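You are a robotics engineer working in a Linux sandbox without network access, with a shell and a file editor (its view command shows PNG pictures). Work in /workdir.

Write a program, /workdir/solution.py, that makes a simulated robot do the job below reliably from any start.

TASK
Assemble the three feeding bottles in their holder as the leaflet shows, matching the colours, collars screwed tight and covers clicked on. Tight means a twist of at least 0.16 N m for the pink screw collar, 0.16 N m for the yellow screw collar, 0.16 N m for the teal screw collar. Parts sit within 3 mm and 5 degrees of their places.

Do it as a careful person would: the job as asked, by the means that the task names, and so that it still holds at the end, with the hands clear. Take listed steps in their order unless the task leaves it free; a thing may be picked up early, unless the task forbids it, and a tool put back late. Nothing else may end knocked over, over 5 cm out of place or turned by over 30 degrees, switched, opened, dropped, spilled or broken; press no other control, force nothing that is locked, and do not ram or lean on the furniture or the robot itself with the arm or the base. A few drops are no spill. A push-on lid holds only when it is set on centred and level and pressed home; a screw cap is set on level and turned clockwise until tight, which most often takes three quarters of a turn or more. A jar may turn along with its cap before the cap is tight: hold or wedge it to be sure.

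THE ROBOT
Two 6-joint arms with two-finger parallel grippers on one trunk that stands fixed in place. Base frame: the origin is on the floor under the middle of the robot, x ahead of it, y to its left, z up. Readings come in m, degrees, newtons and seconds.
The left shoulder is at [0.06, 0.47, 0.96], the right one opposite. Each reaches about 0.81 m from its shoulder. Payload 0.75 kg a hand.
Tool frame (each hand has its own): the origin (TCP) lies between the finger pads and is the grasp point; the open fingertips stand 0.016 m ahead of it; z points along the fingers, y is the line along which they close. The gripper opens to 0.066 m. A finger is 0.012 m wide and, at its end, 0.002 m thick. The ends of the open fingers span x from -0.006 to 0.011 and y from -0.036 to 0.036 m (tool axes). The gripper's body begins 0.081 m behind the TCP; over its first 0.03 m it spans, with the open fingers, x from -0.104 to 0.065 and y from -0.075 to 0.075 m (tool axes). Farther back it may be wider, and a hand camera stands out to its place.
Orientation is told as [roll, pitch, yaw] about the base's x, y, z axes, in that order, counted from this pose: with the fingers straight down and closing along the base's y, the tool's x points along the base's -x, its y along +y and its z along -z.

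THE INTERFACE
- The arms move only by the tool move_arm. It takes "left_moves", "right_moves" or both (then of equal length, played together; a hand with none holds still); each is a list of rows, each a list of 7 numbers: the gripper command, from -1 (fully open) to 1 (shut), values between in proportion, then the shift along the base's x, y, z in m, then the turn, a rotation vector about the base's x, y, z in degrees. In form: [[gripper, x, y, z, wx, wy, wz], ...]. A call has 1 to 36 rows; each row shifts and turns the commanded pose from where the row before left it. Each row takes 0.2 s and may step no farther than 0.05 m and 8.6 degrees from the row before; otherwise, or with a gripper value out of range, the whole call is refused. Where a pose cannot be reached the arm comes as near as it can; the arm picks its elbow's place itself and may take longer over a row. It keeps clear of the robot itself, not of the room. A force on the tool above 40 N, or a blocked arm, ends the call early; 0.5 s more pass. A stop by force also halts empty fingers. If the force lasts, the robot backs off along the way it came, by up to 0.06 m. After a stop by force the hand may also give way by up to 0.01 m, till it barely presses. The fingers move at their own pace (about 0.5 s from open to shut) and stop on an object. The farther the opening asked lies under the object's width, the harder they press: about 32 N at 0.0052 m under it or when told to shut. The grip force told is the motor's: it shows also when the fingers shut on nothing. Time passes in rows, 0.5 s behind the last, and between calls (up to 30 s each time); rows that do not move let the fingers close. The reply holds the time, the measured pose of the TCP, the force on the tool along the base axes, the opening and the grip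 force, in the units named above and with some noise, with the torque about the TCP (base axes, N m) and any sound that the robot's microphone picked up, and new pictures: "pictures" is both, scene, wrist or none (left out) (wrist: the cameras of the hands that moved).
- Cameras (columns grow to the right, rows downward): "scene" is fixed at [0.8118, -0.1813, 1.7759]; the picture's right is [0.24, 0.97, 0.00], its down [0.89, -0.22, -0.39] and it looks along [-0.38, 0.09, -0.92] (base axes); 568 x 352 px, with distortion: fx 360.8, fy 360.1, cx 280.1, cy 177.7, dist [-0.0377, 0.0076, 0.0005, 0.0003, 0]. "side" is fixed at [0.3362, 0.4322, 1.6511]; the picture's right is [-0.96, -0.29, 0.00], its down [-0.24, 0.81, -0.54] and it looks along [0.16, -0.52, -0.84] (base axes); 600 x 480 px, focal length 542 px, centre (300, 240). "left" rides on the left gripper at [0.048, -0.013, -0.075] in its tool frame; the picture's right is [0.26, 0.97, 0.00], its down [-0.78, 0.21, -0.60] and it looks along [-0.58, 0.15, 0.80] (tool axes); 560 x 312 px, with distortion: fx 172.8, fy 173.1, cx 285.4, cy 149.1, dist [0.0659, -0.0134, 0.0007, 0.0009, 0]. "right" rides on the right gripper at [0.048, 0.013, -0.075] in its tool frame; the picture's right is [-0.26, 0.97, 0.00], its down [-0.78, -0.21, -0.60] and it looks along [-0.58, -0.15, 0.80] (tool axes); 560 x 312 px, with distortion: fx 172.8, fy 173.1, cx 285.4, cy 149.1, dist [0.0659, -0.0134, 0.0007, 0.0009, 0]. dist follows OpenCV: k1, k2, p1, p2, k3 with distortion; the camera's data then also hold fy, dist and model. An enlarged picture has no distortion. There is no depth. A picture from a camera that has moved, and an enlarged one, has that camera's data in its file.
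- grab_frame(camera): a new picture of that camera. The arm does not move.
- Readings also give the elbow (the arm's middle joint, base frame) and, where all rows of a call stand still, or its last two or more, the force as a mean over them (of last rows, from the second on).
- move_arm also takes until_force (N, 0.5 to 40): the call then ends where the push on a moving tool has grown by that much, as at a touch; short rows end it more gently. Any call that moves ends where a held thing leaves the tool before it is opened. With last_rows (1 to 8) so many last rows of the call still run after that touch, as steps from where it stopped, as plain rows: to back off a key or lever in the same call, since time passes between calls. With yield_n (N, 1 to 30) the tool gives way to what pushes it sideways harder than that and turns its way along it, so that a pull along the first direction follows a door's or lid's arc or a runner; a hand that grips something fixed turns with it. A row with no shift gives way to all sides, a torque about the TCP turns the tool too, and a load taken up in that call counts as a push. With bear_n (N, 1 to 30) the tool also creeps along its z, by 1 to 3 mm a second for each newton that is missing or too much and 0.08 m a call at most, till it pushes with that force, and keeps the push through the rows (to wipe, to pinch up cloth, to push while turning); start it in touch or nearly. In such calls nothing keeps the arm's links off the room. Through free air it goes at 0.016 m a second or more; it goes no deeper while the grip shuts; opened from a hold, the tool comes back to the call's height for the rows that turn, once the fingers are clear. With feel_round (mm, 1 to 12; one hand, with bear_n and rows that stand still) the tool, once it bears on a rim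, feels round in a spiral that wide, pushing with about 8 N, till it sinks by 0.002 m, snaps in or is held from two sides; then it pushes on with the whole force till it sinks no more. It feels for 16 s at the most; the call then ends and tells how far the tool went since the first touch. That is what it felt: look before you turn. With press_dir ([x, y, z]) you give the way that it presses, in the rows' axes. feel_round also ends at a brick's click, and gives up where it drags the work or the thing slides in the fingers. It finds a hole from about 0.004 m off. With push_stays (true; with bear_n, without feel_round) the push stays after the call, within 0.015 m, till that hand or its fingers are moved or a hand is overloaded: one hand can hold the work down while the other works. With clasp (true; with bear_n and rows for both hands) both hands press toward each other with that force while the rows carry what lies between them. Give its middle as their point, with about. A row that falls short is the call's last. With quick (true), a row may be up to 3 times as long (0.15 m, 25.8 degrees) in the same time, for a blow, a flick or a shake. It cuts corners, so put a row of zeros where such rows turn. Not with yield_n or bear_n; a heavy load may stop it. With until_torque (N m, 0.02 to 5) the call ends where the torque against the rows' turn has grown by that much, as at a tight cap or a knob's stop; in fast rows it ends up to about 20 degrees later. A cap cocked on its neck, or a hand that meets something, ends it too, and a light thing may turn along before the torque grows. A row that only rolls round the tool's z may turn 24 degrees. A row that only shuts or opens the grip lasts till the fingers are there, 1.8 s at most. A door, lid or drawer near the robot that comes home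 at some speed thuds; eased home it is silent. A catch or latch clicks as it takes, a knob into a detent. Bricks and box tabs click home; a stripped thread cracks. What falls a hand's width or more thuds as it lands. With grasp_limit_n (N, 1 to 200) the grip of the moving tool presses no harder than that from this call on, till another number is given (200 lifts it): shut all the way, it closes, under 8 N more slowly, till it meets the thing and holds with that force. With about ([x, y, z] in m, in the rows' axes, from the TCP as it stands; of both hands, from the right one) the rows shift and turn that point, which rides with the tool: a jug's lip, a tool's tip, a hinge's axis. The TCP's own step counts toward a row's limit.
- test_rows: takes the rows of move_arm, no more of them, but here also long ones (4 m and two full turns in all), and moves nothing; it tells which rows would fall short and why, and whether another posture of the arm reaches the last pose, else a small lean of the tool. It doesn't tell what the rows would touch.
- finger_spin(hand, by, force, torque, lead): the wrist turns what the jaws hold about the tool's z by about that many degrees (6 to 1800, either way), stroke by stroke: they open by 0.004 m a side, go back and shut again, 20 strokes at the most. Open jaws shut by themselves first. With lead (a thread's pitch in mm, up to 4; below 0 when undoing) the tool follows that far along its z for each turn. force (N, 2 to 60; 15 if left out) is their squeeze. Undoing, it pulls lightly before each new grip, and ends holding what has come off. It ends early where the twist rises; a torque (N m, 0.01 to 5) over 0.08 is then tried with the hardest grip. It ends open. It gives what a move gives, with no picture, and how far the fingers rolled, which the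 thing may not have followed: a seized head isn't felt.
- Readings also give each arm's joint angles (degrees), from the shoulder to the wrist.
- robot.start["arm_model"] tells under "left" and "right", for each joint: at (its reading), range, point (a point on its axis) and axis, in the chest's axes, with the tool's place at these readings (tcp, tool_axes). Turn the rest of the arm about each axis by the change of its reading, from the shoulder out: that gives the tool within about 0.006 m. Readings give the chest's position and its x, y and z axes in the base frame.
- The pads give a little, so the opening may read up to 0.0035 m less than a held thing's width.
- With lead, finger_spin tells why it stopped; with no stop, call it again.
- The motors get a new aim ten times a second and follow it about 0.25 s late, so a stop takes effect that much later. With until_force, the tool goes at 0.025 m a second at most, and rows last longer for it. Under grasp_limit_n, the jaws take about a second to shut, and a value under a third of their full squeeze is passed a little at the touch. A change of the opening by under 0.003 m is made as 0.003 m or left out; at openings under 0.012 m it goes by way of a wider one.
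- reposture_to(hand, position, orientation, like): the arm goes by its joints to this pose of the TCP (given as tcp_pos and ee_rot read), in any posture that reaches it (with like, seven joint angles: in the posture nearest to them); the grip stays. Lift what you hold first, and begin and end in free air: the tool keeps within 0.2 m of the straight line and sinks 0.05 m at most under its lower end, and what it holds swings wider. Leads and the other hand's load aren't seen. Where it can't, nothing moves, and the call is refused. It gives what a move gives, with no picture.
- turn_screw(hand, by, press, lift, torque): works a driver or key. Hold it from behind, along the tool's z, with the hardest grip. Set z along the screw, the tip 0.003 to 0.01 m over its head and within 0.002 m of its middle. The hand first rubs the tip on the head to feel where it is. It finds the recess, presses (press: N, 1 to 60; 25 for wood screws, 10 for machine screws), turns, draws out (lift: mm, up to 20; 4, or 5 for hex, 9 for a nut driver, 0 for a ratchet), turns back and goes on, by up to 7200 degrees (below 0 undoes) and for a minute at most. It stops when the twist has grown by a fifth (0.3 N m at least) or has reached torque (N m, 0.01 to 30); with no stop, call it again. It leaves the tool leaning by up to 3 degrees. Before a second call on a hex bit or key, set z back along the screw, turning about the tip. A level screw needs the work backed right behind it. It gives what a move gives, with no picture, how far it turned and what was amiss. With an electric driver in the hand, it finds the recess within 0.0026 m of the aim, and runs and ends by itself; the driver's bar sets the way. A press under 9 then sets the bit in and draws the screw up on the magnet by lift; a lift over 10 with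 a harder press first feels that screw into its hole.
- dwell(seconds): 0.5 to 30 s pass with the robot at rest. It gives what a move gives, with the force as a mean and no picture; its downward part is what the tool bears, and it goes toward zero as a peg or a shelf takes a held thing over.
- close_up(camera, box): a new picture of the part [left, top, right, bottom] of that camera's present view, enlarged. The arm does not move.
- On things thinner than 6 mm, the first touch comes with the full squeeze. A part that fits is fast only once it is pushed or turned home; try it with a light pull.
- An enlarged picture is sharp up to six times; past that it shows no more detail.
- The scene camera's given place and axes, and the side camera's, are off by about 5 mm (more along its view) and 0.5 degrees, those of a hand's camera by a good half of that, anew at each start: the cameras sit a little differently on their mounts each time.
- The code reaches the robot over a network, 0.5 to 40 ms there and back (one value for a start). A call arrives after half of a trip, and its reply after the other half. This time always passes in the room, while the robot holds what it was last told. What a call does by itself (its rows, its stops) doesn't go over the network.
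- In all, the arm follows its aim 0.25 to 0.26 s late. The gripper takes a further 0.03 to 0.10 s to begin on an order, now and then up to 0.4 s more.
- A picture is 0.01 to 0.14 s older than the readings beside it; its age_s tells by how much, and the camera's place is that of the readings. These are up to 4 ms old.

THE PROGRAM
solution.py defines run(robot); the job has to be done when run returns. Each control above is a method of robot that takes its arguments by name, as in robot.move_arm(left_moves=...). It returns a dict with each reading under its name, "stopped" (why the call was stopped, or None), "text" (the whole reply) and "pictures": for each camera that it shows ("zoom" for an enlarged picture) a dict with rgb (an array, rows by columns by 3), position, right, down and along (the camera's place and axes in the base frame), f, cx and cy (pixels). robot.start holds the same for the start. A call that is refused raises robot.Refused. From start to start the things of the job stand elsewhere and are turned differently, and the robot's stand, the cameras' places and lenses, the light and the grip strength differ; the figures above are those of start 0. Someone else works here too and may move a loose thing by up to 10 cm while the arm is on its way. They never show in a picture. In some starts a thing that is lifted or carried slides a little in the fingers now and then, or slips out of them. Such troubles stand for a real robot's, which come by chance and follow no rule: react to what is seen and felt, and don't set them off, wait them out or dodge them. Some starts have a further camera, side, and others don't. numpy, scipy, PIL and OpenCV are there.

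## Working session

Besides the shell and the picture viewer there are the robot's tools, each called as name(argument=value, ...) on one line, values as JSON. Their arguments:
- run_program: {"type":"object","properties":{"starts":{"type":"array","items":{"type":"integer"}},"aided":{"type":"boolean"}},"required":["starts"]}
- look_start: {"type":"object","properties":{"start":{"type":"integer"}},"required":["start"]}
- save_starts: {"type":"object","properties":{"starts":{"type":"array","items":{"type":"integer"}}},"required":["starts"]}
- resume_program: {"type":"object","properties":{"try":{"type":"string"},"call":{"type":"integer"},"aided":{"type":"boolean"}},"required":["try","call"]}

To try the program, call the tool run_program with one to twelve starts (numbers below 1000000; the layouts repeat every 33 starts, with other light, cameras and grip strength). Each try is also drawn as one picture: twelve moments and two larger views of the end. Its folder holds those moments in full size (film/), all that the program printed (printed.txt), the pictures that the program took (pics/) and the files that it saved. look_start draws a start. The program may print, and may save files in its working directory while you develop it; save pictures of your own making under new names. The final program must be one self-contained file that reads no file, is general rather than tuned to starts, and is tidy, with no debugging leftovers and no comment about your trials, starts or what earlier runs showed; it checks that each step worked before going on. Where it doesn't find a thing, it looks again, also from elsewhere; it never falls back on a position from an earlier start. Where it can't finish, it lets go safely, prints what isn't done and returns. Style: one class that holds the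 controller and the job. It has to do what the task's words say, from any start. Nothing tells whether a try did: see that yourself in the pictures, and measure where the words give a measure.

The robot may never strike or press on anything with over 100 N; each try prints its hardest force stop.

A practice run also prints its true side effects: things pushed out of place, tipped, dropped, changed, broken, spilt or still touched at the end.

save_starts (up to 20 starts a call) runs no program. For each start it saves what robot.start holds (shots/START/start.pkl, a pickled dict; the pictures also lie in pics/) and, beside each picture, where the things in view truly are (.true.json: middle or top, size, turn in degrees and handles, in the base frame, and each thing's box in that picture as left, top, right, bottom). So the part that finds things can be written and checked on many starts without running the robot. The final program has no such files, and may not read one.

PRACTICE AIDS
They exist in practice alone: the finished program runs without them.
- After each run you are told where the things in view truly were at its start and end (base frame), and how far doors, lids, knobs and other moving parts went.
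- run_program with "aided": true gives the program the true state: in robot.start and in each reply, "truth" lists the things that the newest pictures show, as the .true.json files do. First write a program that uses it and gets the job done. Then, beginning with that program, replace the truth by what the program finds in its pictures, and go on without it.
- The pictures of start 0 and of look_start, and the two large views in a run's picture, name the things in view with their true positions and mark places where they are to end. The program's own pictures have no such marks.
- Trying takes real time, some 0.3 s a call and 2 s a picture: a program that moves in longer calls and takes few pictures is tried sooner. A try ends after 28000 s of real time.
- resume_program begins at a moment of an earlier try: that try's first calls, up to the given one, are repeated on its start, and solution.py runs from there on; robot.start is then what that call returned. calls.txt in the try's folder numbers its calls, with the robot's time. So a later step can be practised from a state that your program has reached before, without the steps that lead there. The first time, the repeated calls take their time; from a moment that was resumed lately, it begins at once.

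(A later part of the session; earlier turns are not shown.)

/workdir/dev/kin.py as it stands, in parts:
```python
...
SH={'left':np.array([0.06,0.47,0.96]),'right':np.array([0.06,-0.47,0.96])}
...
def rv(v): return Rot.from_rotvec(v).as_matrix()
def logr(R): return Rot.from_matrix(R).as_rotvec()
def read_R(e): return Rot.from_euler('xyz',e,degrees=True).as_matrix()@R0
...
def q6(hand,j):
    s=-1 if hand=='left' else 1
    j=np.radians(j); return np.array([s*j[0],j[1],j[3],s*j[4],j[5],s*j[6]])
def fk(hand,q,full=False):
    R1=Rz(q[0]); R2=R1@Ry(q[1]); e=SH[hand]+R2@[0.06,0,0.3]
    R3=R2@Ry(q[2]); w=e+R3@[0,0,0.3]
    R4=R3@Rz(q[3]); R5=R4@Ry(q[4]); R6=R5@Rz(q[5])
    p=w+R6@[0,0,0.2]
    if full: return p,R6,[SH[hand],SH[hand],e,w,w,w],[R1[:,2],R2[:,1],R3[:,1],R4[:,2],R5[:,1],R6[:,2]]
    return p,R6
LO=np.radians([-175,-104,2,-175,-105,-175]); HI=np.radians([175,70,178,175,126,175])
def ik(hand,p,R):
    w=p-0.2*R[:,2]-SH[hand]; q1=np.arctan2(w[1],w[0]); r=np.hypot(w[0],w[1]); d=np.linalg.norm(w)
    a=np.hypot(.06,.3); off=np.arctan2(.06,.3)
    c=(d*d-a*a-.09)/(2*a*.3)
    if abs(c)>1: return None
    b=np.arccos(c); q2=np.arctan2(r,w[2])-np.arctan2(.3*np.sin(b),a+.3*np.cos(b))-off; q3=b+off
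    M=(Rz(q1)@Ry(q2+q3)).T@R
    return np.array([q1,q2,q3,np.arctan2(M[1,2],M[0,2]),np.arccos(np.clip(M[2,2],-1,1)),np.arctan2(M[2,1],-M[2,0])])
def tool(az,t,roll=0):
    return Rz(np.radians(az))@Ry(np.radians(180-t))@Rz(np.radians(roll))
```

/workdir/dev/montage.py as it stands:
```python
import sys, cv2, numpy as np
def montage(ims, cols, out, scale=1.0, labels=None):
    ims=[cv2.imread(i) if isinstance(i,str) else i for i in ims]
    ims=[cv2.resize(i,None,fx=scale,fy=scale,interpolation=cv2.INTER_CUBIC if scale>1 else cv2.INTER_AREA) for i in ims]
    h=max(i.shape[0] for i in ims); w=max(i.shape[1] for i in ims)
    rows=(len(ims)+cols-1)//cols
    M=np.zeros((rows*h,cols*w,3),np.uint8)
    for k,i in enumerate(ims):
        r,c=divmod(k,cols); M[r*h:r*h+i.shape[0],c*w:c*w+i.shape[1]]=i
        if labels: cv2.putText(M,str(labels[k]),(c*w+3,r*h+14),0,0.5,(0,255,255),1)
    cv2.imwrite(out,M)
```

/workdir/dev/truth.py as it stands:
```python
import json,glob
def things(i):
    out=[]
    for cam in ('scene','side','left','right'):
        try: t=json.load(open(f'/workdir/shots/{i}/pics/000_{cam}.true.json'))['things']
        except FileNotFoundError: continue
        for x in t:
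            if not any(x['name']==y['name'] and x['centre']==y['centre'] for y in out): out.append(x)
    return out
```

run_program(starts=[4])

```text
start 4: the program ran to its end; ended at 48 s after 57 calls; force stops 0; side effects: none; picture: runs/004_start4/film.png
truly, at the start (base frame, m): pink feeding bottle middle [0.589, 0.331, 0.765], turned 175.0 degrees; blue vent tube middle [0.442, 0.034, 0.764], turned 109.0 degrees; silicone teat middle [0.715, -0.379, 0.767], turned -31.0 degrees; yellow feeding bottle middle [0.402, -0.083, 0.805], turned -169.0 degrees; blue vent tube middle [0.672, 0.136, 0.764], turned 10.0 degrees; silicone teat middle [0.433, -0.149, 0.773], turned -11.0 degrees; teal feeding bottle middle [0.434, 0.218, 0.805], turned -124.0 degrees; blue vent tube middle [0.523, 0.079, 0.764], turned 24.0 degrees; silicone teat middle [0.403, -0.491, 0.751], turned -145.0 degrees; pink screw collar middle [0.418, -0.332, 0.763], turned -80.0 degrees; pink teat cover middle [0.403, -0.234, 0.776], turned -127.0 degrees; yellow screw collar middle [0.56, -0.263, 0.763], turned -90.0 degrees; yellow teat cover middle [0.631, -0.378, 0.776], turned -61.0 degrees; teal screw collar middle [0.56, -0.34, 0.763], turned -90.0 degrees; teal teat cover middle [0.514, -0.418, 0.776], turned -85.0 degrees; bottle work board middle [0.535, -0.095, 0.767], turned -90.0 degrees
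truly, at the end (base frame, m): pink feeding bottle middle [0.589, 0.331, 0.765], turned 175.0 degrees; blue vent tube middle [0.442, 0.034, 0.764], turned 109.0 degrees; silicone teat middle [0.715, -0.379, 0.767], turned -31.0 degrees; yellow feeding bottle middle [0.402, -0.083, 0.805], turned -169.0 degrees; blue vent tube middle [0.672, 0.136, 0.764], turned 10.0 degrees; silicone teat middle [0.433, -0.149, 0.773], turned -11.0 degrees; teal feeding bottle middle [0.434, 0.218, 0.805], turned -124.0 degrees; blue vent tube middle [0.523, 0.079, 0.764], turned 24.0 degrees; silicone teat middle [0.403, -0.491, 0.751], turned -145.0 degrees; pink screw collar middle [0.418, -0.332, 0.763], turned -80.0 degrees; pink teat cover middle [0.403, -0.234, 0.776], turned -127.0 degrees; yellow screw collar middle [0.56, -0.263, 0.763], turned -90.0 degrees; yellow teat cover middle [0.631, -0.378, 0.776], turned -61.0 degrees; teal screw collar middle [0.56, -0.34, 0.763], turned -90.0 degrees; teal teat cover middle [0.514, -0.418, 0.776], turned -85.0 degrees; bottle work board middle [0.535, -0.095, 0.767], turned -90.0 degrees
 34.0
1 -0.001 27.3 [0.4407, 0.1733, 0.9594] [1.0, 1.3, 0.0] [-3.4, 3.2, -3.2] [-0.1, -0.18, 0.01] 0.066 None 35.0
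1 -0.001 28.0 [0.4413, 0.1724, 0.961] [0.9, 1.1, 0.0] [-3.8, 3.0, -3.5] [-0.1, -0.14, -0.01] 0.066 None 35.7
2 0.001 28.7 [0.4413, 0.1723, 0.9612] [0.9, 1.1, 0.0] [-3.7, 3.6, -2.8] [-0.11, -0.13, -0.04] 0.066 None 36.7
2 0.001 29.4 [0.4412, 0.1721, 0.9621] [0.9, 1.1, 0.0] [-4.2, 3.1, -2.8] [-0.11, -0.15, -0.01] 0.066 None 37.8
2 0.001 30.2 [0.4413, 0.172, 0.9629] [0.9, 1.1, 0.0] [-1.8, 2.4, -2.0] [-0.12, -0.11, 0.01] 0.066 None 38.9
2 0.001 30.9 [0.442, 0.1713, 0.9667] [0.7, 1.0, 0.0] [-4.9, 3.2, -3.0] [-0.08, -0.16, -0.02] 0.066 None 40.0
2 0.001 31.6 [0.4421, 0.1712, 0.9671] [0.7, 0.9, 0.0] [-2.0, 1.6, -2.4] [-0.1, -0.14, -0.01] 0.066 None 41.0
2 0.001 32.3 [0.4417, 0.1712, 0.967] [0.8, 1.1, 0.0] [-3.7, 3.0, -2.6] [-0.12, -0.17, -0.03] 0.066 None 41.8
2 -0.001 33.0 [0.4423, 0.1712, 0.9677] [0.8, 1.0, 0.0] [-2.9, 2.8, -2.5] [-0.07, -0.03, -0.02] 0.066 None 42.6
2 -0.001 33.7 [0.4423, 0.1711, 0.9678] [0.7, 1.0, 0.0] [1.4, -0.6, 0.2] [0.1, 0.1, 0.0] 0.066 None 43.6
2 -0.001 34.4 [0.4425, 0.171, 0.9678] [0.7, 0.9, 0.0] [2.0, -1.6, 1.2] [0.14, 0.13, -0.03] 0.066 None 44.5
2 -0.001 35.1 [0.4428, 0.1707, 0.9678] [0.6, 0.8, 0.0] [3.3, -1.7, 2.0] [0.12, 0.17, 0.0] 0.066 None 45.2
2 -0.001 35.9 [0.4429, 0.1703, 0.9676] [0.6, 0.7, 0.0] [3.0, -2.1, 2.1] [0.15, 0.12, -0.01] 0.066 None 46.0
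2 -0.001 36.6 [0.4428, 0.1705, 0.9664] [0.5, 0.7, -0.1] [4.1, -4.3, 2.8] [0.1, 0.14, -0.05] 0.066 None 46.7
2 -0.001 37.3 [0.4427, 0.1705, 0.9659] [0.5, 0.7, -0.1] [4.5, -3.5, 2.9] [0.12, 0.12, -0.01] 0.066 None 47.7
2 -0.001 38.0 [0.4426, 0.1702, 0.9654] [0.5, 0.6, 0.0] [2.2, -2.1, 2.4] [0.05, 0.14, -0.01] 0.066 None 48.7
2 -0.001 38.7 [0.4428, 0.1702, 0.9645] [0.5, 0.6, 0.0] [4.8, -3.2, 2.1] [0.12, 0.18, -0.04] 0.066 None 49.6
2 -0.001 39.4 [0.4429, 0.1702, 0.9644] [0.4, 0.6, 0.0] [2.3, -1.6, 1.7] [0.12, 0.14, 0.0] 0.066 None 50.4
long 47.1 [0.4427, 0.1701, 0.9635] [0.5, 0.6, 0.0] [1.5, -0.3, 1.4] [0.13, 0.1, 0.0] 0.066 None 59.2
shut 48.2 [0.4426, 0.1695, 0.9633] [0.3, 0.6, 0.0] [2.6, -2.4, 2.0] [0.15, 0.11, 0.01] 0.0 None 61.6
{'stopped': None, 'text': 'left hand would fall short: row 1 (row 1: the arm is stretched; short by 0.23 m and 0.0 degrees; no clear posture reaches the last pose from here)', 'left hand would fall short': 'row 1 (row 1: the arm is stretched; short by 0.23 m and 0.0 degrees; no clear posture reaches the last pose from here)', 'pictures': {}}
```

```bash
cd /workdir; cat $(ls -d runs/* | tail -1)/printed.txt
```

```text
/workdir/runs/004_start4 True 2
start 0.0 [0.3458, 0.0739, 0.9664] [0.6, 0.5, 0.0] [-0.3, 0.1, 0.6] [0.0, -0.01, -0.03] 0.066 None 0.0
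zero 0.8 [0.3458, 0.074, 0.9664] [0.7, 0.5, 0.0] [-0.5, 0.4, 1.1] [-0.03, 0.0, -0.03] 0.066 None 1.1
zero 1.5 [0.3458, 0.074, 0.9664] [0.7, 0.5, 0.0] [0.2, 0.1, -0.4] [-0.01, 0.01, -0.01] 0.066 None 2.2
zero 2.2 [0.3458, 0.074, 0.9664] [0.7, 0.5, 0.0] [0.6, -1.0, -0.2] [-0.07, 0.04, -0.02] 0.066 None 3.4
time_s: 2.2
left_tcp_pos: [0.3458, 0.074, 0.9664]
left_ee_rot: [0.7, 0.5, 0.0]
left_ft_force: [0.6, -1.0, -0.2]
left_mean force: [0.05, 0.13, 0.18]
left_moment: [-0.07, 0.04, -0.02]
left_finger_gap: 0.066
left_gripper_force: 0.0
left_joint angles: [54.2, 27.9, 0.0, 68.1, 0.0, 84.8, 54.1]
left_elbow: [0.1729, 0.3141, 1.1971]
right_tcp_pos: [0.2931, -0.7517, 1.0824]
right_ee_rot: [1.7, 1.2, -0.1]
right_ft_force: [-0.5, -0.4, 0.0]
right_mean force: [-0.24, 0.67, 0.07]
right_moment: [0.01, 0.06, -0.03]
right_finger_gap: 0.066
right_gripper_force: 0.1
right_joint angles: [-50.4, 2.8, 0.0, 82.4, 0.1, 96.9, -50.4]
right_elbow: [0.1069, -0.5269, 1.2571]
left joints allow a turn about the tool's z of: [230.0, -120.0]
chest position: [0.0, -0.0, 0.96]
chest axes: [[1.0, 0.0, 0.0], [0.0, 1.0, 0.0], [0.0, 0.0, 1.0]]
dict_keys(['stopped', 'text', 'time_s', 'left_tcp_pos', 'left_ee_rot', 'left_ft_force', 'left_mean force', 'left_moment', 'left_finger_gap', 'left_gripper_force', 'left_joint angles', 'left_elbow', 'right_tcp_pos', 'right_ee_rot', 'right_ft_force', 'right_mean force', 'right_moment', 'right_finger_gap', 'right_gripper_force', 'right_joint angles', 'right_elbow', "left joints allow a turn about the tool's z of", 'chest position', 'chest axes', 'pictures'])
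+.1,.1 3.8 [0.4437, 0.1727, 0.9636] [0.9, 1.0, 0.0] [-4.3, 2.9, -2.8] [-0.08, -0.13, 0.01] 0.066 None 5.6
zero 4.5 [0.4447, 0.1729, 0.9648] [0.8, 0.9, 0.0] [-4.6, 2.7, -3.2] [-0.08, -0.14, -0.03] 0.066 None 6.4
zero 5.2 [0.4448, 0.1729, 0.965] [0.7, 0.9, 0.0] [-4.8, 3.3, -2.6] [-0.12, -0.14, 0.01] 0.066 None 7.1
0 0.001 5.9 [0.4453, 0.1733, 0.9654] [0.7, 0.9, 0.0] [-2.0, 1.0, -1.6] [0.02, -0.04, -0.02] 0.066 None 8.2
0 0.001 6.6 [0.4458, 0.1734, 0.9659] [0.7, 0.8, 0.0] [-6.6, 3.7, -2.0] [-0.02, -0.09, 0.03] 0.066 None 8.9
0 0.001 7.3 [0.4475, 0.1731, 0.9678] [0.4, 0.5, 0.0] [-8.0, 5.3, -2.4] [-0.05, -0.14, 0.05] 0.066 None 9.7
0 0.001 8.1 [0.448, 0.1736, 0.9679] [0.4, 0.5, -0.1] [-3.3, 3.0, -1.4] [-0.04, -0.06, 0.02] 0.066 None 10.5
0 0.001 8.8 [0.4492, 0.1733, 0.9696] [0.3, 0.3, -0.1] [-7.0, 5.3, -2.4] [-0.12, -0.18, 0.0] 0.066 None 11.3
0 0.001 9.5 [0.4505, 0.1737, 0.9711] [0.2, 0.2, -0.1] [-7.0, 6.3, -2.2] [-0.12, -0.17, -0.02] 0.066 None 12.1
0 -0.001 10.2 [0.4506, 0.1737, 0.9711] [0.2, 0.2, -0.1] [-3.4, 3.8, -0.1] [-0.04, -0.05, 0.01] 0.066 None 12.9
0 -0.001 10.9 [0.4507, 0.1736, 0.9711] [0.2, 0.2, -0.1] [-1.9, 1.4, 1.0] [0.02, -0.02, 0.0] 0.066 None 13.6
0 -0.001 11.6 [0.4506, 0.1736, 0.971] [0.2, 0.2, -0.1] [1.9, -1.8, 2.1] [0.09, 0.09, -0.01] 0.066 None 14.6
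0 -0.001 12.3 [0.4501, 0.1739, 0.9705] [0.2, 0.3, -0.1] [4.0, -2.6, 1.5] [0.05, 0.04, -0.01] 0.066 None 15.4
0 -0.001 13.1 [0.4486, 0.1746, 0.9674] [0.5, 0.6, -0.1] [4.8, -3.4, 2.7] [0.13, 0.14, -0.03] 0.066 None 16.3
0 -0.001 13.8 [0.4471, 0.1746, 0.9655] [0.7, 0.8, -0.1] [5.1, -4.2, 0.6] [0.1, 0.12, -0.07] 0.066 None 17.1
0 -0.001 14.5 [0.4463, 0.1744, 0.9645] [0.7, 0.9, -0.1] [5.6, -4.3, 2.3] [0.12, 0.13, -0.05] 0.066 None 18.1
0 -0.001 15.2 [0.4462, 0.1744, 0.9644] [0.7, 0.9, -0.1] [6.2, -2.9, 2.4] [0.08, 0.18, -0.04] 0.066 None 19.1
0 -0.001 15.9 [0.4453, 0.174, 0.9629] [0.8, 1.0, -0.1] [5.1, -3.4, 2.1] [0.13, 0.14, -0.01] 0.066 None 20.2
0 -0.001 16.6 [0.4445, 0.1739, 0.9616] [0.9, 1.1, -0.1] [6.6, -5.1, 1.4] [0.1, 0.12, -0.04] 0.066 None 21.3
1 0.001 17.3 [0.4427, 0.1747, 0.9588] [1.1, 1.4, -0.1] [7.2, -6.3, 1.3] [0.13, 0.16, -0.02] 0.066 None 22.3
1 0.001 18.0 [0.4423, 0.1753, 0.957] [1.2, 1.5, -0.1] [7.7, -5.5, 0.7] [0.15, 0.12, 0.0] 0.066 None 23.3
1 0.001 18.8 [0.4423, 0.1754, 0.957] [1.2, 1.5, -0.1] [5.9, -5.4, 0.8] [0.1, 0.1, -0.01] 0.066 None 24.1
1 0.001 19.5 [0.4421, 0.1758, 0.9564] [1.2, 1.6, 0.0] [7.5, -6.6, 0.5] [0.11, 0.16, 0.01] 0.066 None 24.8
1 0.001 20.2 [0.4421, 0.1761, 0.9562] [1.3, 1.6, 0.0] [7.7, -6.8, 1.4] [0.11, 0.14, -0.05] 0.066 None 25.6
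1 0.001 20.9 [0.4428, 0.1777, 0.9563] [1.2, 1.6, 0.0] [7.8, -7.2, 1.4] [0.08, 0.12, 0.02] 0.066 None 26.3
1 -0.001 21.6 [0.4428, 0.1778, 0.9563] [1.2, 1.6, 0.0] [7.1, -6.5, 0.4] [0.12, 0.1, 0.02] 0.066 None 27.4
1 -0.001 22.3 [0.4427, 0.1779, 0.9564] [1.2, 1.6, 0.0] [6.2, -5.2, 1.1] [0.11, 0.1, -0.03] 0.066 None 28.5
1 -0.001 23.0 [0.4428, 0.1778, 0.9564] [1.2, 1.6, 0.0] [7.0, -6.1, 1.1] [0.08, 0.11, -0.03] 0.066 None 29.5
1 -0.001 23.7 [0.4421, 0.1771, 0.9568] [1.2, 1.6, -0.1] [4.9, -3.7, 0.0] [0.07, 0.08, 0.01] 0.066 None 30.3
1 -0.001 24.5 [0.4419, 0.1767, 0.9569] [1.2, 1.5, -0.1] [1.9, 0.1, -1.2] [0.03, 0.0, -0.03] 0.066 None 31.4
1 -0.001 25.2 [0.4411, 0.1756, 0.957] [1.2, 1.5, 0.0] [-1.5, 0.8, -3.0] [-0.02, -0.08, -0.02] 0.066 None 32.2
1 -0.001 25.9 [0.4411, 0.1754, 0.9572] [1.1, 1.5, 0.0] [0.4, 1.9, -1.5] [-0.06, -0.09, -0.05] 0.066 None 33.2
1 -0.001 26.6 [0.4414, 0.1743, 0.9587] [1.0, 1.3, 0.0] [-3.0, 3.3, -3.6] [-0.09, -0.15, -0.02] 0.066 None 34.0
1 -0.001 27.3 [0.4407, 0.1733, 0.9594] [1.0, 1.3, 0.0] [-3.4, 3.2, -3.2] [-0.1, -0.18, 0.01] 0.066 None 35.0
1 -0.001 28.0 [0.4413, 0.1724, 0.961] [0.9, 1.1, 0.0] [-3.8, 3.0, -3.5] [-0.1, -0.14, -0.01] 0.066 None 35.7
2 0.001 28.7 [0.4413, 0.1723, 0.9612] [0.9, 1.1, 0.0] [-3.7, 3.6, -2.8] [-0.11, -0.13, -0.04] 0.066 None 36.7
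2 0.001 29.4 [0.4412, 0.1721, 0.9621] [0.9, 1.1, 0.0] [-4.2, 3.1, -2.8] [-0.11, -0.15, -0.01] 0.066 None 37.8
2 0.001 30.2 [0.4413, 0.172, 0.9629] [0.9, 1.1, 0.0] [-1.8, 2.4, -2.0] [-0.12, -0.11, 0.01] 0.066 None 38.9
2 0.001 30.9 [0.442, 0.1713, 0.9667] [0.7, 1.0, 0.0] [-4.9, 3.2, -3.0] [-0.08, -0.16, -0.02] 0.066 None 40.0
2 0.001 31.6 [0.4421, 0.1712, 0.9671] [0.7, 0.9, 0.0] [-2.0, 1.6, -2.4] [-0.1, -0.14, -0.01] 0.066 None 41.0
2 0.001 32.3 [0.4417, 0.1712, 0.967] [0.8, 1.1, 0.0] [-3.7, 3.0, -2.6] [-0.12, -0.17, -0.03] 0.066 None 41.8
2 -0.001 33.0 [0.4423, 0.1712, 0.9677] [0.8, 1.0, 0.0] [-2.9, 2.8, -2.5] [-0.07, -0.03, -0.02] 0.066 None 42.6
2 -0.001 33.7 [0.4423, 0.1711, 0.9678] [0.7, 1.0, 0.0] [1.4, -0.6, 0.2] [0.1, 0.1, 0.0] 0.066 None 43.6
2 -0.001 34.4 [0.4425, 0.171, 0.9678] [0.7, 0.9, 0.0] [2.0, -1.6, 1.2] [0.14, 0.13, -0.03] 0.066 None 44.5
2 -0.001 35.1 [0.4428, 0.1707, 0.9678] [0.6, 0.8, 0.0] [3.3, -1.7, 2.0] [0.12, 0.17, 0.0] 0.066 None 45.2
2 -0.001 35.9 [0.4429, 0.1703, 0.9676] [0.6, 0.7, 0.0] [3.0, -2.1, 2.1] [0.15, 0.12, -0.01] 0.066 None 46.0
2 -0.001 36.6 [0.4428, 0.1705, 0.9664] [0.5, 0.7, -0.1] [4.1, -4.3, 2.8] [0.1, 0.14, -0.05] 0.066 None 46.7
2 -0.001 37.3 [0.4427, 0.1705, 0.9659] [0.5, 0.7, -0.1] [4.5, -3.5, 2.9] [0.12, 0.12, -0.01] 0.066 None 47.7
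2 -0.001 38.0 [0.4426, 0.1702, 0.9654] [0.5, 0.6, 0.0] [2.2, -2.1, 2.4] [0.05, 0.14, -0.01] 0.066 None 48.7
2 -0.001 38.7 [0.4428, 0.1702, 0.9645] [0.5, 0.6, 0.0] [4.8, -3.2, 2.1] [0.12, 0.18, -0.04] 0.066 None 49.6
2 -0.001 39.4 [0.4429, 0.1702, 0.9644] [0.4, 0.6, 0.0] [2.3, -1.6, 1.7] [0.12, 0.14, 0.0] 0.066 None 50.4
long 47.1 [0.4427, 0.1701, 0.9635] [0.5, 0.6, 0.0] [1.5, -0.3, 1.4] [0.13, 0.1, 0.0] 0.066 None 59.2
shut 48.2 [0.4426, 0.1695, 0.9633] [0.3, 0.6, 0.0] [2.6, -2.4, 2.0] [0.15, 0.11, 0.01] 0.0 None 61.6
{'stopped': None, 'text': 'left hand would fall short: row 1 (row 1: the arm is stretched; short by 0.23 m and 0.0 degrees; no clear posture reaches the last pose from here)', 'left hand would fall short': 'row 1 (row 1: the arm is stretched; short by 0.23 m and 0.0 degrees; no clear posture reaches the last pose from here)', 'pictures': {}}
```

```bash
cd /workdir
cat > dev/mv.py <<'E'
import numpy as np, time, pickle
from kin import *
np.set_printoptions(precision=4,suppress=True,linewidth=160)
class Mv:
    def __init__(s,robot):
        s.robot=robot; s.r=robot.start; s.cmd={}; s.grip={'left':-1,'right':-1}; s.log=[]; s.shots=[]
        for h in ('left','right'):
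            s.cmd[h]=(np.array(s.r[h+'_tcp_pos']),read_R(s.r[h+'_ee_rot']))
    def pose(s,h): return np.array(s.r[h+'_tcp_pos']),read_R(s.r[h+'_ee_rot'])
    def q(s,h): return q6(h,s.r[h+'_joint angles'])
    def send(s,h,poses,**kw):
        for i in range(0,len(poses),36):
            rows=[]
            for p,R in poses[i:i+36]:
                p0,R0_=s.cmd[h]; rows.append([s.grip[h],*map(float,p-p0),*map(float,np.degrees(logr(R@R0_.T)))]); s.cmd[h]=(p,R)
            s.r=s.robot.move_arm(**{h+'_moves':rows},**kw)
            s.log.append((h,s.cmd[h],{k:v for k,v in s.r.items() if k!='pictures'}))
            if s.r['stopped']: print('STOP',s.r['stopped']); break
        return s.r
    def line(s,h,p,R,step=0.04,ang=8,**kw):
        p0,R0_=s.cmd[h]; w=logr(R@R0_.T); p=np.array(p,float)
        n=max(1,int(np.ceil(max(np.linalg.norm(p-p0)/step,np.degrees(np.linalg.norm(w))/ang))))
        return s.send(h,[(p0+(p-p0)*k/n,rv(w*k/n)@R0_) for k in range(1,n+1)],**kw)
    def joint(s,h,p,R,**kw):
        q0=ik(h,*s.cmd[h]); q1=ik(h,np.array(p,float),R)
        for n in range(1,200):
            P=[fk(h,q0+(q1-q0)*k/n) for k in range(n+1)]
            if all(np.linalg.norm(a[0]-b[0])<0.045 and np.degrees(np.linalg.norm(logr(a[1]@b[1].T)))<8.3 for a,b in zip(P,P[1:])): break
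        return s.send(h,P[1:],**kw)
    def shot(s,cam,box=None,tag=''):
        r=s.robot.close_up(camera=cam,box=[float(b) for b in box]) if box is not None else s.robot.grab_frame(camera=cam)
        p=r['pictures']['zoom' if box is not None else cam]
        s.shots.append(dict(cam=cam,tag=tag,pic=p,r={k:v for k,v in s.r.items() if k!='pictures'},truth=r.get('truth')))
        return p
    def save(s): pickle.dump((s.log,s.shots,s.robot.start),open('log.pkl','wb'))
def project(pic,X):
    X=np.asarray(X,float)-pic['position']; x=X@pic['right']/(X@pic['along']); y=X@pic['down']/(X@pic['along'])
    if 'dist' in pic:
        k1,k2,p1,p2,k3=pic['dist']; r2=x*x+y*y; g=1+r2*(k1+r2*(k2+r2*k3))
        x,y=x*g+2*p1*x*y+p2*(r2+2*x*x),y*g+p1*(r2+2*y*y)+2*p2*x*y
    return np.stack([pic['f']*x+pic['cx'],pic.get('fy',pic['f'])*y+pic['cy']],-1)
E
cat > solution.py <<'E'
import sys, os, time
sys.path.insert(0,'/workdir/dev')
from mv import *
def run(robot):
    m=Mv(robot); t0=time.time()
    T=robot.start['truth']
    b=[t for t in T if t['name'].startswith('bottle')][0]
    H=np.array(b['centre'])+([0.025,0,0] if 'board' in b['name'] else 0)
    m.joint('left',[0.33,0.55,1.05],tool(0,0)); m.joint('right',[0.33,-0.55,1.05],tool(0,0))
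    for cam in ('scene','side'):
        p=m.shot(cam)
        for t in T:
            if t['name'].startswith('bottle'): continue
            if cam=='scene' and t['tilt']<60: continue
            u,v=project(p,t['centre']); h,w=p['rgb'].shape[:2]
            if 0<u<w and 0<v<h: m.shot(cam,[max(0,u-w/13),max(0,v-h/13),min(w,u+w/13),min(h,v+h/13)],t['name'])
        for d in ([0,0.08,0],[0,-0.08,0],[0.075,0.25,0]):
            u,v=project(p,H+d); m.shot(cam,[u-w/9,v-h/9,u+w/9,v+h/9],'holder')
    print('static',time.time()-t0)
    rng=np.random.default_rng(1)
    for hand,sg in (('left',1),('right',-1)):
        n=0
        while n<14:
            p=H+[rng.uniform(-.25,0.05),sg*rng.uniform(-.08,.3),0]; p[2]=rng.uniform(0.93,1.02)
            azs=np.degrees(np.arctan2(*(p-SH[hand])[1::-1]))
            t=rng.uniform(-25,45); az=azs+rng.uniform(-45,45); roll=rng.uniform(-70,70)
            R=tool(az,t,roll); q=ik(hand,p,R)
            if q is None or (q<LO+.05).any() or (q>HI-.05).any() or q[2]<0.35: continue
            C=p+R@[0.048,0,-0.075]; a=R@[-0.58,sg*.15,.8]; d=(H-C)/np.linalg.norm(H-C)
            if a@d<0.82: continue
            n+=1
            m.joint(hand,p,R); m.shot(hand,tag='cal')
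            print(hand,np.degrees(q).round(0),np.degrees(m.q(hand)-q).round(2))
        m.grip[hand]=1; m.line(hand,*m.cmd[hand]); m.shot(hand,tag='shut')
        m.joint(hand,[0.33,sg*0.55,1.05],tool(0,0))
    print('all',time.time()-t0,m.r['time_s'])
    m.save()
E
```

```text
(no output)
```

run_program(starts=[5,4], aided=true)

```text
start 5: the program ran to its end; ended at 77 s after 93 calls; force stops 0; side effects: none; picture: runs/005_start5/film.png
truly, at the start (base frame, m): pink feeding bottle middle [0.593, 0.338, 0.765], turned 160.0 degrees; blue vent tube middle [0.329, 0.065, 0.764], turned -69.0 degrees; silicone teat middle [0.344, -0.223, 0.773], turned 60.0 degrees; yellow feeding bottle middle [0.356, 0.159, 0.805], turned -9.0 degrees; blue vent tube middle [0.463, 0.245, 0.757], turned -141.0 degrees; silicone teat middle [0.338, -0.137, 0.773], turned -72.0 degrees; teal feeding bottle middle [0.321, 0.331, 0.765], turned -2.0 degrees; blue vent tube middle [0.483, 0.08, 0.764], turned 51.0 degrees; silicone teat middle [0.302, -0.298, 0.773], turned -47.0 degrees; pink screw collar middle [0.464, -0.461, 0.759], turned -54.0 degrees; pink teat cover middle [0.545, -0.34, 0.776], turned -90.0 degrees; yellow screw collar middle [0.364, -0.418, 0.763], turned -8.0 degrees; yellow teat cover middle [0.706, -0.488, 0.762], turned 67.0 degrees; teal screw collar middle [0.43, -0.342, 0.763], turned 17.0 degrees; teal teat cover middle [0.485, -0.258, 0.776], turned -83.0 degrees; bottle holder middle [0.46, -0.095, 0.768], turned -90.0 degrees
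truly, at the end (base frame, m): pink feeding bottle middle [0.593, 0.338, 0.765], turned 160.0 degrees; blue vent tube middle [0.329, 0.065, 0.764], turned -69.0 degrees; silicone teat middle [0.344, -0.223, 0.773], turned 60.0 degrees; yellow feeding bottle middle [0.356, 0.159, 0.805], turned -9.0 degrees; blue vent tube middle [0.463, 0.245, 0.757], turned -141.0 degrees; silicone teat middle [0.338, -0.137, 0.773], turned -72.0 degrees; teal feeding bottle middle [0.321, 0.331, 0.765], turned -2.0 degrees; blue vent tube middle [0.483, 0.08, 0.764], turned 51.0 degrees; silicone teat middle [0.302, -0.298, 0.773], turned -47.0 degrees; pink screw collar middle [0.464, -0.461, 0.759], turned -54.0 degrees; pink teat cover middle [0.545, -0.34, 0.776], turned -90.0 degrees; yellow screw collar middle [0.364, -0.418, 0.763], turned -8.0 degrees; yellow teat cover middle [0.706, -0.488, 0.762], turned 67.0 degrees; teal screw collar middle [0.43, -0.342, 0.763], turned 17.0 degrees; teal teat cover middle [0.485, -0.258, 0.776], turned -83.0 degrees
static 16.6286199092865
left [-35.  -3. 127. -45.  23.  50.] [ 0.88 -0.6  -0.86  0.05  2.3   0.36]
left [-52.  12.  95.  -4.  68.  23.] [ 0.82 -0.65  0.38 -1.56  0.46  1.15]
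left [-78.  47.  34.  23.  73. -46.] [ 0.29 -0.66  1.03 -0.88 -0.43  0.88]
left [-69.   4. 108.  11.  44. -33.] [ 0.11  1.61 -0.47 -0.73  0.03  0.96]
left [-45.  20.  75.  -0.  85. -14.] [ 0.28 -0.54  0.6  -0.56 -0.41  0.65]
left [-40.  23.  74.   6.  56.  46.] [ 0.5   0.32 -1.11 -1.86  2.59  1.54]
left [-50.  43.  47.  -4.  81. -24.] [ 0.43 -1.36  2.67 -0.35 -1.45  0.89]
left [-49.  35.  54.   1.  94.  71.] [ 0.3   3.36 -2.8  -1.04  2.41  0.06]
left [-52.  -2. 105.   0.  78. -29.] [ 0.45  0.86 -0.96 -0.64  0.88  0.93]
left [-62.  31.  70.   7.  72. -77.] [-0.08 -1.34  2.29  0.43 -0.59 -0.01]
left [-42.  37.  64. -35.  59.  39.] [ 0.26 -0.08  0.24 -0.57  1.38 -0.06]
left [-53.  15.  95.  -1.  64.   9.] [ 1.08  1.57 -0.65 -1.93  0.11  1.6 ]
left [-59. -20. 132.   3.  40.  10.] [ 1.08  0.98 -1.75 -2.56  2.15  2.55]
left [-62.  15.  97. -14.  46. -19.] [ 0.41 -1.02  1.81 -0.73 -1.01  1.4 ]
right [ 68.   7. 104.  -1.  56.  70.] [ 0.15 -1.19  1.03 -0.42  0.6   0.57]
right [   8.    7.  101.   33.   53. -133.] [ 0.32  0.27 -0.85 -1.37  2.5   1.75]
right [ 64.  -3. 119. -10.  49.  -2.] [-1.27  0.83 -0.2   2.21  0.67 -2.88]
right [ 36.  -0. 113.  -2.  66. -14.] [-0.43 -1.11  0.59  0.82  0.35 -1.  ]
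right [ 62. -14. 131. -28.  32. -23.] [-0.86  0.89 -1.33  4.14  1.91 -3.91]
right [ 27.  40.  53.   1. 104. -54.] [-0.11  0.6  -0.99  0.57  1.54  0.1 ]
right [ 25.  -0. 122.  30.  35.   3.] [-0.1   1.09 -0.33  0.11  0.75 -0.47]
right [ 47.  -8. 115.  -1.  63.  19.] [-0.59  0.86  0.74  0.96 -0.46 -0.71]
right [ 60.   6. 100.  -0.  63.   8.] [-0.83 -0.56  0.79  0.67  0.22 -0.52]
right [ 35. -37. 151.   4.  26. -33.] [-2.03  0.32 -1.48  4.96  2.98 -6.05]
right [ 58. -11. 122.  -6.  50.  41.] [-0.25 -0.88  0.77  0.4  -0.43 -0.73]
right [ 58.   4. 101.  -3.  71. 102.] [ 0.47 -0.74  0.64 -0.98  0.    0.54]
right [ 57. -10. 121. -10.  53. -24.] [-0.6   1.1  -0.98  1.81  1.43 -1.42]
right [ 41. -17. 139. -32.  18.  13.] [-0.92  0.48 -0.75  8.29  0.74 -9.2 ]
all 115.07106566429138 76.7

start 4: the program ran to its end; ended at 69 s after 92 calls; force stops 0; side effects: none; picture: runs/005_start4/film.png
truly, at the start (base frame, m): pink feeding bottle middle [0.589, 0.331, 0.765], turned 175.0 degrees; blue vent tube middle [0.442, 0.034, 0.764], turned 109.0 degrees; silicone teat middle [0.715, -0.379, 0.767], turned -31.0 degrees; yellow feeding bottle middle [0.402, -0.083, 0.805], turned -169.0 degrees; blue vent tube middle [0.672, 0.136, 0.764], turned 10.0 degrees; silicone teat middle [0.433, -0.149, 0.773], turned -11.0 degrees; teal feeding bottle middle [0.434, 0.218, 0.805], turned -124.0 degrees; blue vent tube middle [0.523, 0.079, 0.764], turned 24.0 degrees; silicone teat middle [0.403, -0.491, 0.751], turned -145.0 degrees; pink screw collar middle [0.418, -0.332, 0.763], turned -80.0 degrees; pink teat cover middle [0.403, -0.234, 0.776], turned -127.0 degrees; yellow screw collar middle [0.56, -0.263, 0.763], turned -90.0 degrees; yellow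 teat cover middle [0.631, -0.378, 0.776], turned -61.0 degrees; teal screw collar middle [0.56, -0.34, 0.763], turned -90.0 degrees; teal teat cover middle [0.514, -0.418, 0.776], turned -85.0 degrees; bottle work board middle [0.535, -0.095, 0.767], turned -90.0 degrees
truly, at the end (base frame, m): pink feeding bottle middle [0.589, 0.331, 0.765], turned 175.0 degrees; blue vent tube middle [0.442, 0.034, 0.764], turned 109.0 degrees; silicone teat middle [0.715, -0.379, 0.767], turned -31.0 degrees; yellow feeding bottle middle [0.402, -0.083, 0.805], turned -169.0 degrees; blue vent tube middle [0.672, 0.136, 0.764], turned 10.0 degrees; silicone teat middle [0.433, -0.149, 0.773], turned -11.0 degrees; teal feeding bottle middle [0.434, 0.218, 0.805], turned -124.0 degrees; blue vent tube middle [0.523, 0.079, 0.764], turned 24.0 degrees; silicone teat middle [0.403, -0.491, 0.751], turned -145.0 degrees; pink screw collar middle [0.418, -0.332, 0.763], turned -80.0 degrees; pink teat cover middle [0.403, -0.234, 0.776], turned -127.0 degrees; yellow screw collar middle [0.56, -0.263, 0.763], turned -90.0 degrees; yellow teat cover middle [0.631, -0.378, 0.776], turned -61.0 degrees; teal screw collar middle [0.56, -0.34, 0.763], turned -90.0 degrees; teal teat cover middle [0.514, -0.418, 0.776], turned -85.0 degrees
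static 16.685646772384644
left [-29.  10. 111. -37.  25.  42.] [ 0.62 -0.84 -0.98 -0.08  2.31  0.01]
left [-43.  24.  77.  -4.  74.  22.] [ 0.76 -0.19 -0.4  -1.73  0.82  1.07]
left [-41.   3. 105. -23.  49.  89.] [ 0.2   2.06 -2.4   0.14  3.51 -0.29]
left [-42.  11.  97. -39.  45.  61.] [ 0.76  0.27 -0.82 -0.19  2.54  0.48]
left [-58.  13.  96.  10.  47. -32.] [ 0.75 -0.6   0.11 -1.75 -0.23  1.95]
left [-34.  46.  35.   5.  72.  48.] [ 0.71  4.   -8.51 -1.85  6.01  1.52]
left [-44.  27.  75.  -1.  71.   9.] [ 0.85  2.33 -1.3  -1.22  0.9   1.68]
left [-47.  -9. 121.   3.  39.  10.] [ 0.86  0.87 -1.47 -2.32  2.09  2.26]
left [-53.  23.  84. -13.  50. -21.] [ 0.65 -1.31  1.57 -0.61 -0.27  1.08]
left [-58.  38.  58.  -7.  69.  -7.] [ 0.75 -1.1   1.9  -1.41 -0.87  0.95]
left [-45.  39.  53.  -1.  86. -15.] [ 0.02 -0.39 -0.18 -1.02  0.51  0.64]
left [-53.  24.  81. -19.  41. -36.] [ 0.34  1.52 -0.02 -0.16  0.05  0.6 ]
left [-58.  23.  84.  -9.  37. -44.] [ 0.64  2.05 -0.87 -1.17  0.54  1.14]
left [-48.  34.  70.  20.  50.  18.] [ 0.29 -0.35 -0.57 -2.83  1.44  2.29]
right [37.  6. 99. -1. 66. 18.] [ 0.55 -0.09 -0.26 -1.2   1.2   1.12]
right [50. 16. 85. -0. 67.  8.] [ 0.18 -0.23  0.33 -1.15  0.46  0.95]
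right [ 26. -17. 138.   4.  20. -33.] [ 0.68  0.26 -0.07 -2.53  0.54  2.72]
right [ 42.   0. 110.  -0.  51. -65.] [-0.36 -1.06  1.51  0.47 -0.83  0.03]
right [ 46.   1. 108.  -5.  52.  40.] [ 0.48 -0.25  0.23 -1.4   0.73  1.  ]
right [ 45.   3. 107. -10.  54. -25.] [ 0.4  -0.58  0.65 -0.52 -0.14  0.9 ]
right [ 42.  41.  36.  -2. 116. -75.] [ 0.27 -0.3   0.49  0.24 -0.48  0.36]
right [41. 28. 66.  4. 99.  7.] [ 0.61  2.32 -0.99 -1.17  0.81  0.16]
right [ 17.   5.  98.  10.  65. -83.] [-0.06  1.39 -0.16  0.42  0.27 -0.02]
right [  19.   17.   94.   37.   44. -102.] [-0.42 -0.32  0.51 -0.39  0.53  0.01]
right [  4.  -8. 123.  26.  51. -30.] [ 1.14  0.33 -0.26 -1.23 -0.18  1.59]
right [58. 15. 90. -3. 63. 68.] [ 0.12  0.12 -0.22 -0.7   1.57  0.22]
right [ 43.  29.  61.  -1.  93. -12.] [ 0.7  -0.61  1.29 -0.74 -0.75  0.83]
right [ 45.   8.  95.   1.  71. -10.] [ 0.3   1.29 -0.44 -0.94  0.71  0.68]
all 105.88570833206177 68.9
```

```bash
cd /workdir; ls -ld --time-style=full-iso runs/*; ls -l --time-style=full-iso runs/00[56]*/solution.py runs/00[56]*/log.pkl
```

```text
drwxr-xr-x 4 agent agent 4096 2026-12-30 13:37:44.348887371 +0000 runs/003_start4
drwxr-xr-x 4 agent agent 4096 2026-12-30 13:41:23.240897836 +0000 runs/004_start4
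drwxr-xr-x 4 agent agent 4096 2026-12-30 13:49:52.488922181 +0000 runs/005_start4
drwxr-xr-x 4 agent agent 4096 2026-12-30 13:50:00.644922571 +0000 runs/005_start5
-rw-r--r-- 1 agent agent 40364597 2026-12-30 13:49:43.084921732 +0000 runs/005_start4/log.pkl
-rw-r--r-- 1 agent agent     1852 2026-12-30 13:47:56.460916634 +0000 runs/005_start4/solution.py
-rw-r--r-- 1 agent agent 40965713 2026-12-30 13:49:51.804922148 +0000 runs/005_start5/log.pkl
-rw-r--r-- 1 agent agent     1852 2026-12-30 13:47:55.670443315 +0000 runs/005_start5/solution.py
```

```bash
cd /workdir/dev; python3 -c "
from montage import *
import pickle
ims=[];lab=[];cal=[]
for st in (5,4):
    log,shots,start=pickle.load(open(f'../runs/005_start{st}/log.pkl','rb'))
    for i,s in enumerate(shots):
        if s['cam'] in('scene','side') and s['tag']:
            im=s['pic']['rgb'][:,:,::-1]; h,w=im.shape[:2]
            if s['tag']!='holder': ims.append(im[max(0,h//2-175):h//2+175,w//2-175:w//2+175].copy()); lab.append(f'{st}.{i} {s[\"cam\"]}')
        if st==5 and s['tag'] in('cal','shut'): cal.append(s['pic']['rgb'][:,:,::-1].copy())
montage(ims,9,'v/m1.png',0.6,lab)
montage(cal[:4]+cal[14:19],3,'v/m2.png')
"
```

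```text
(no output)
```

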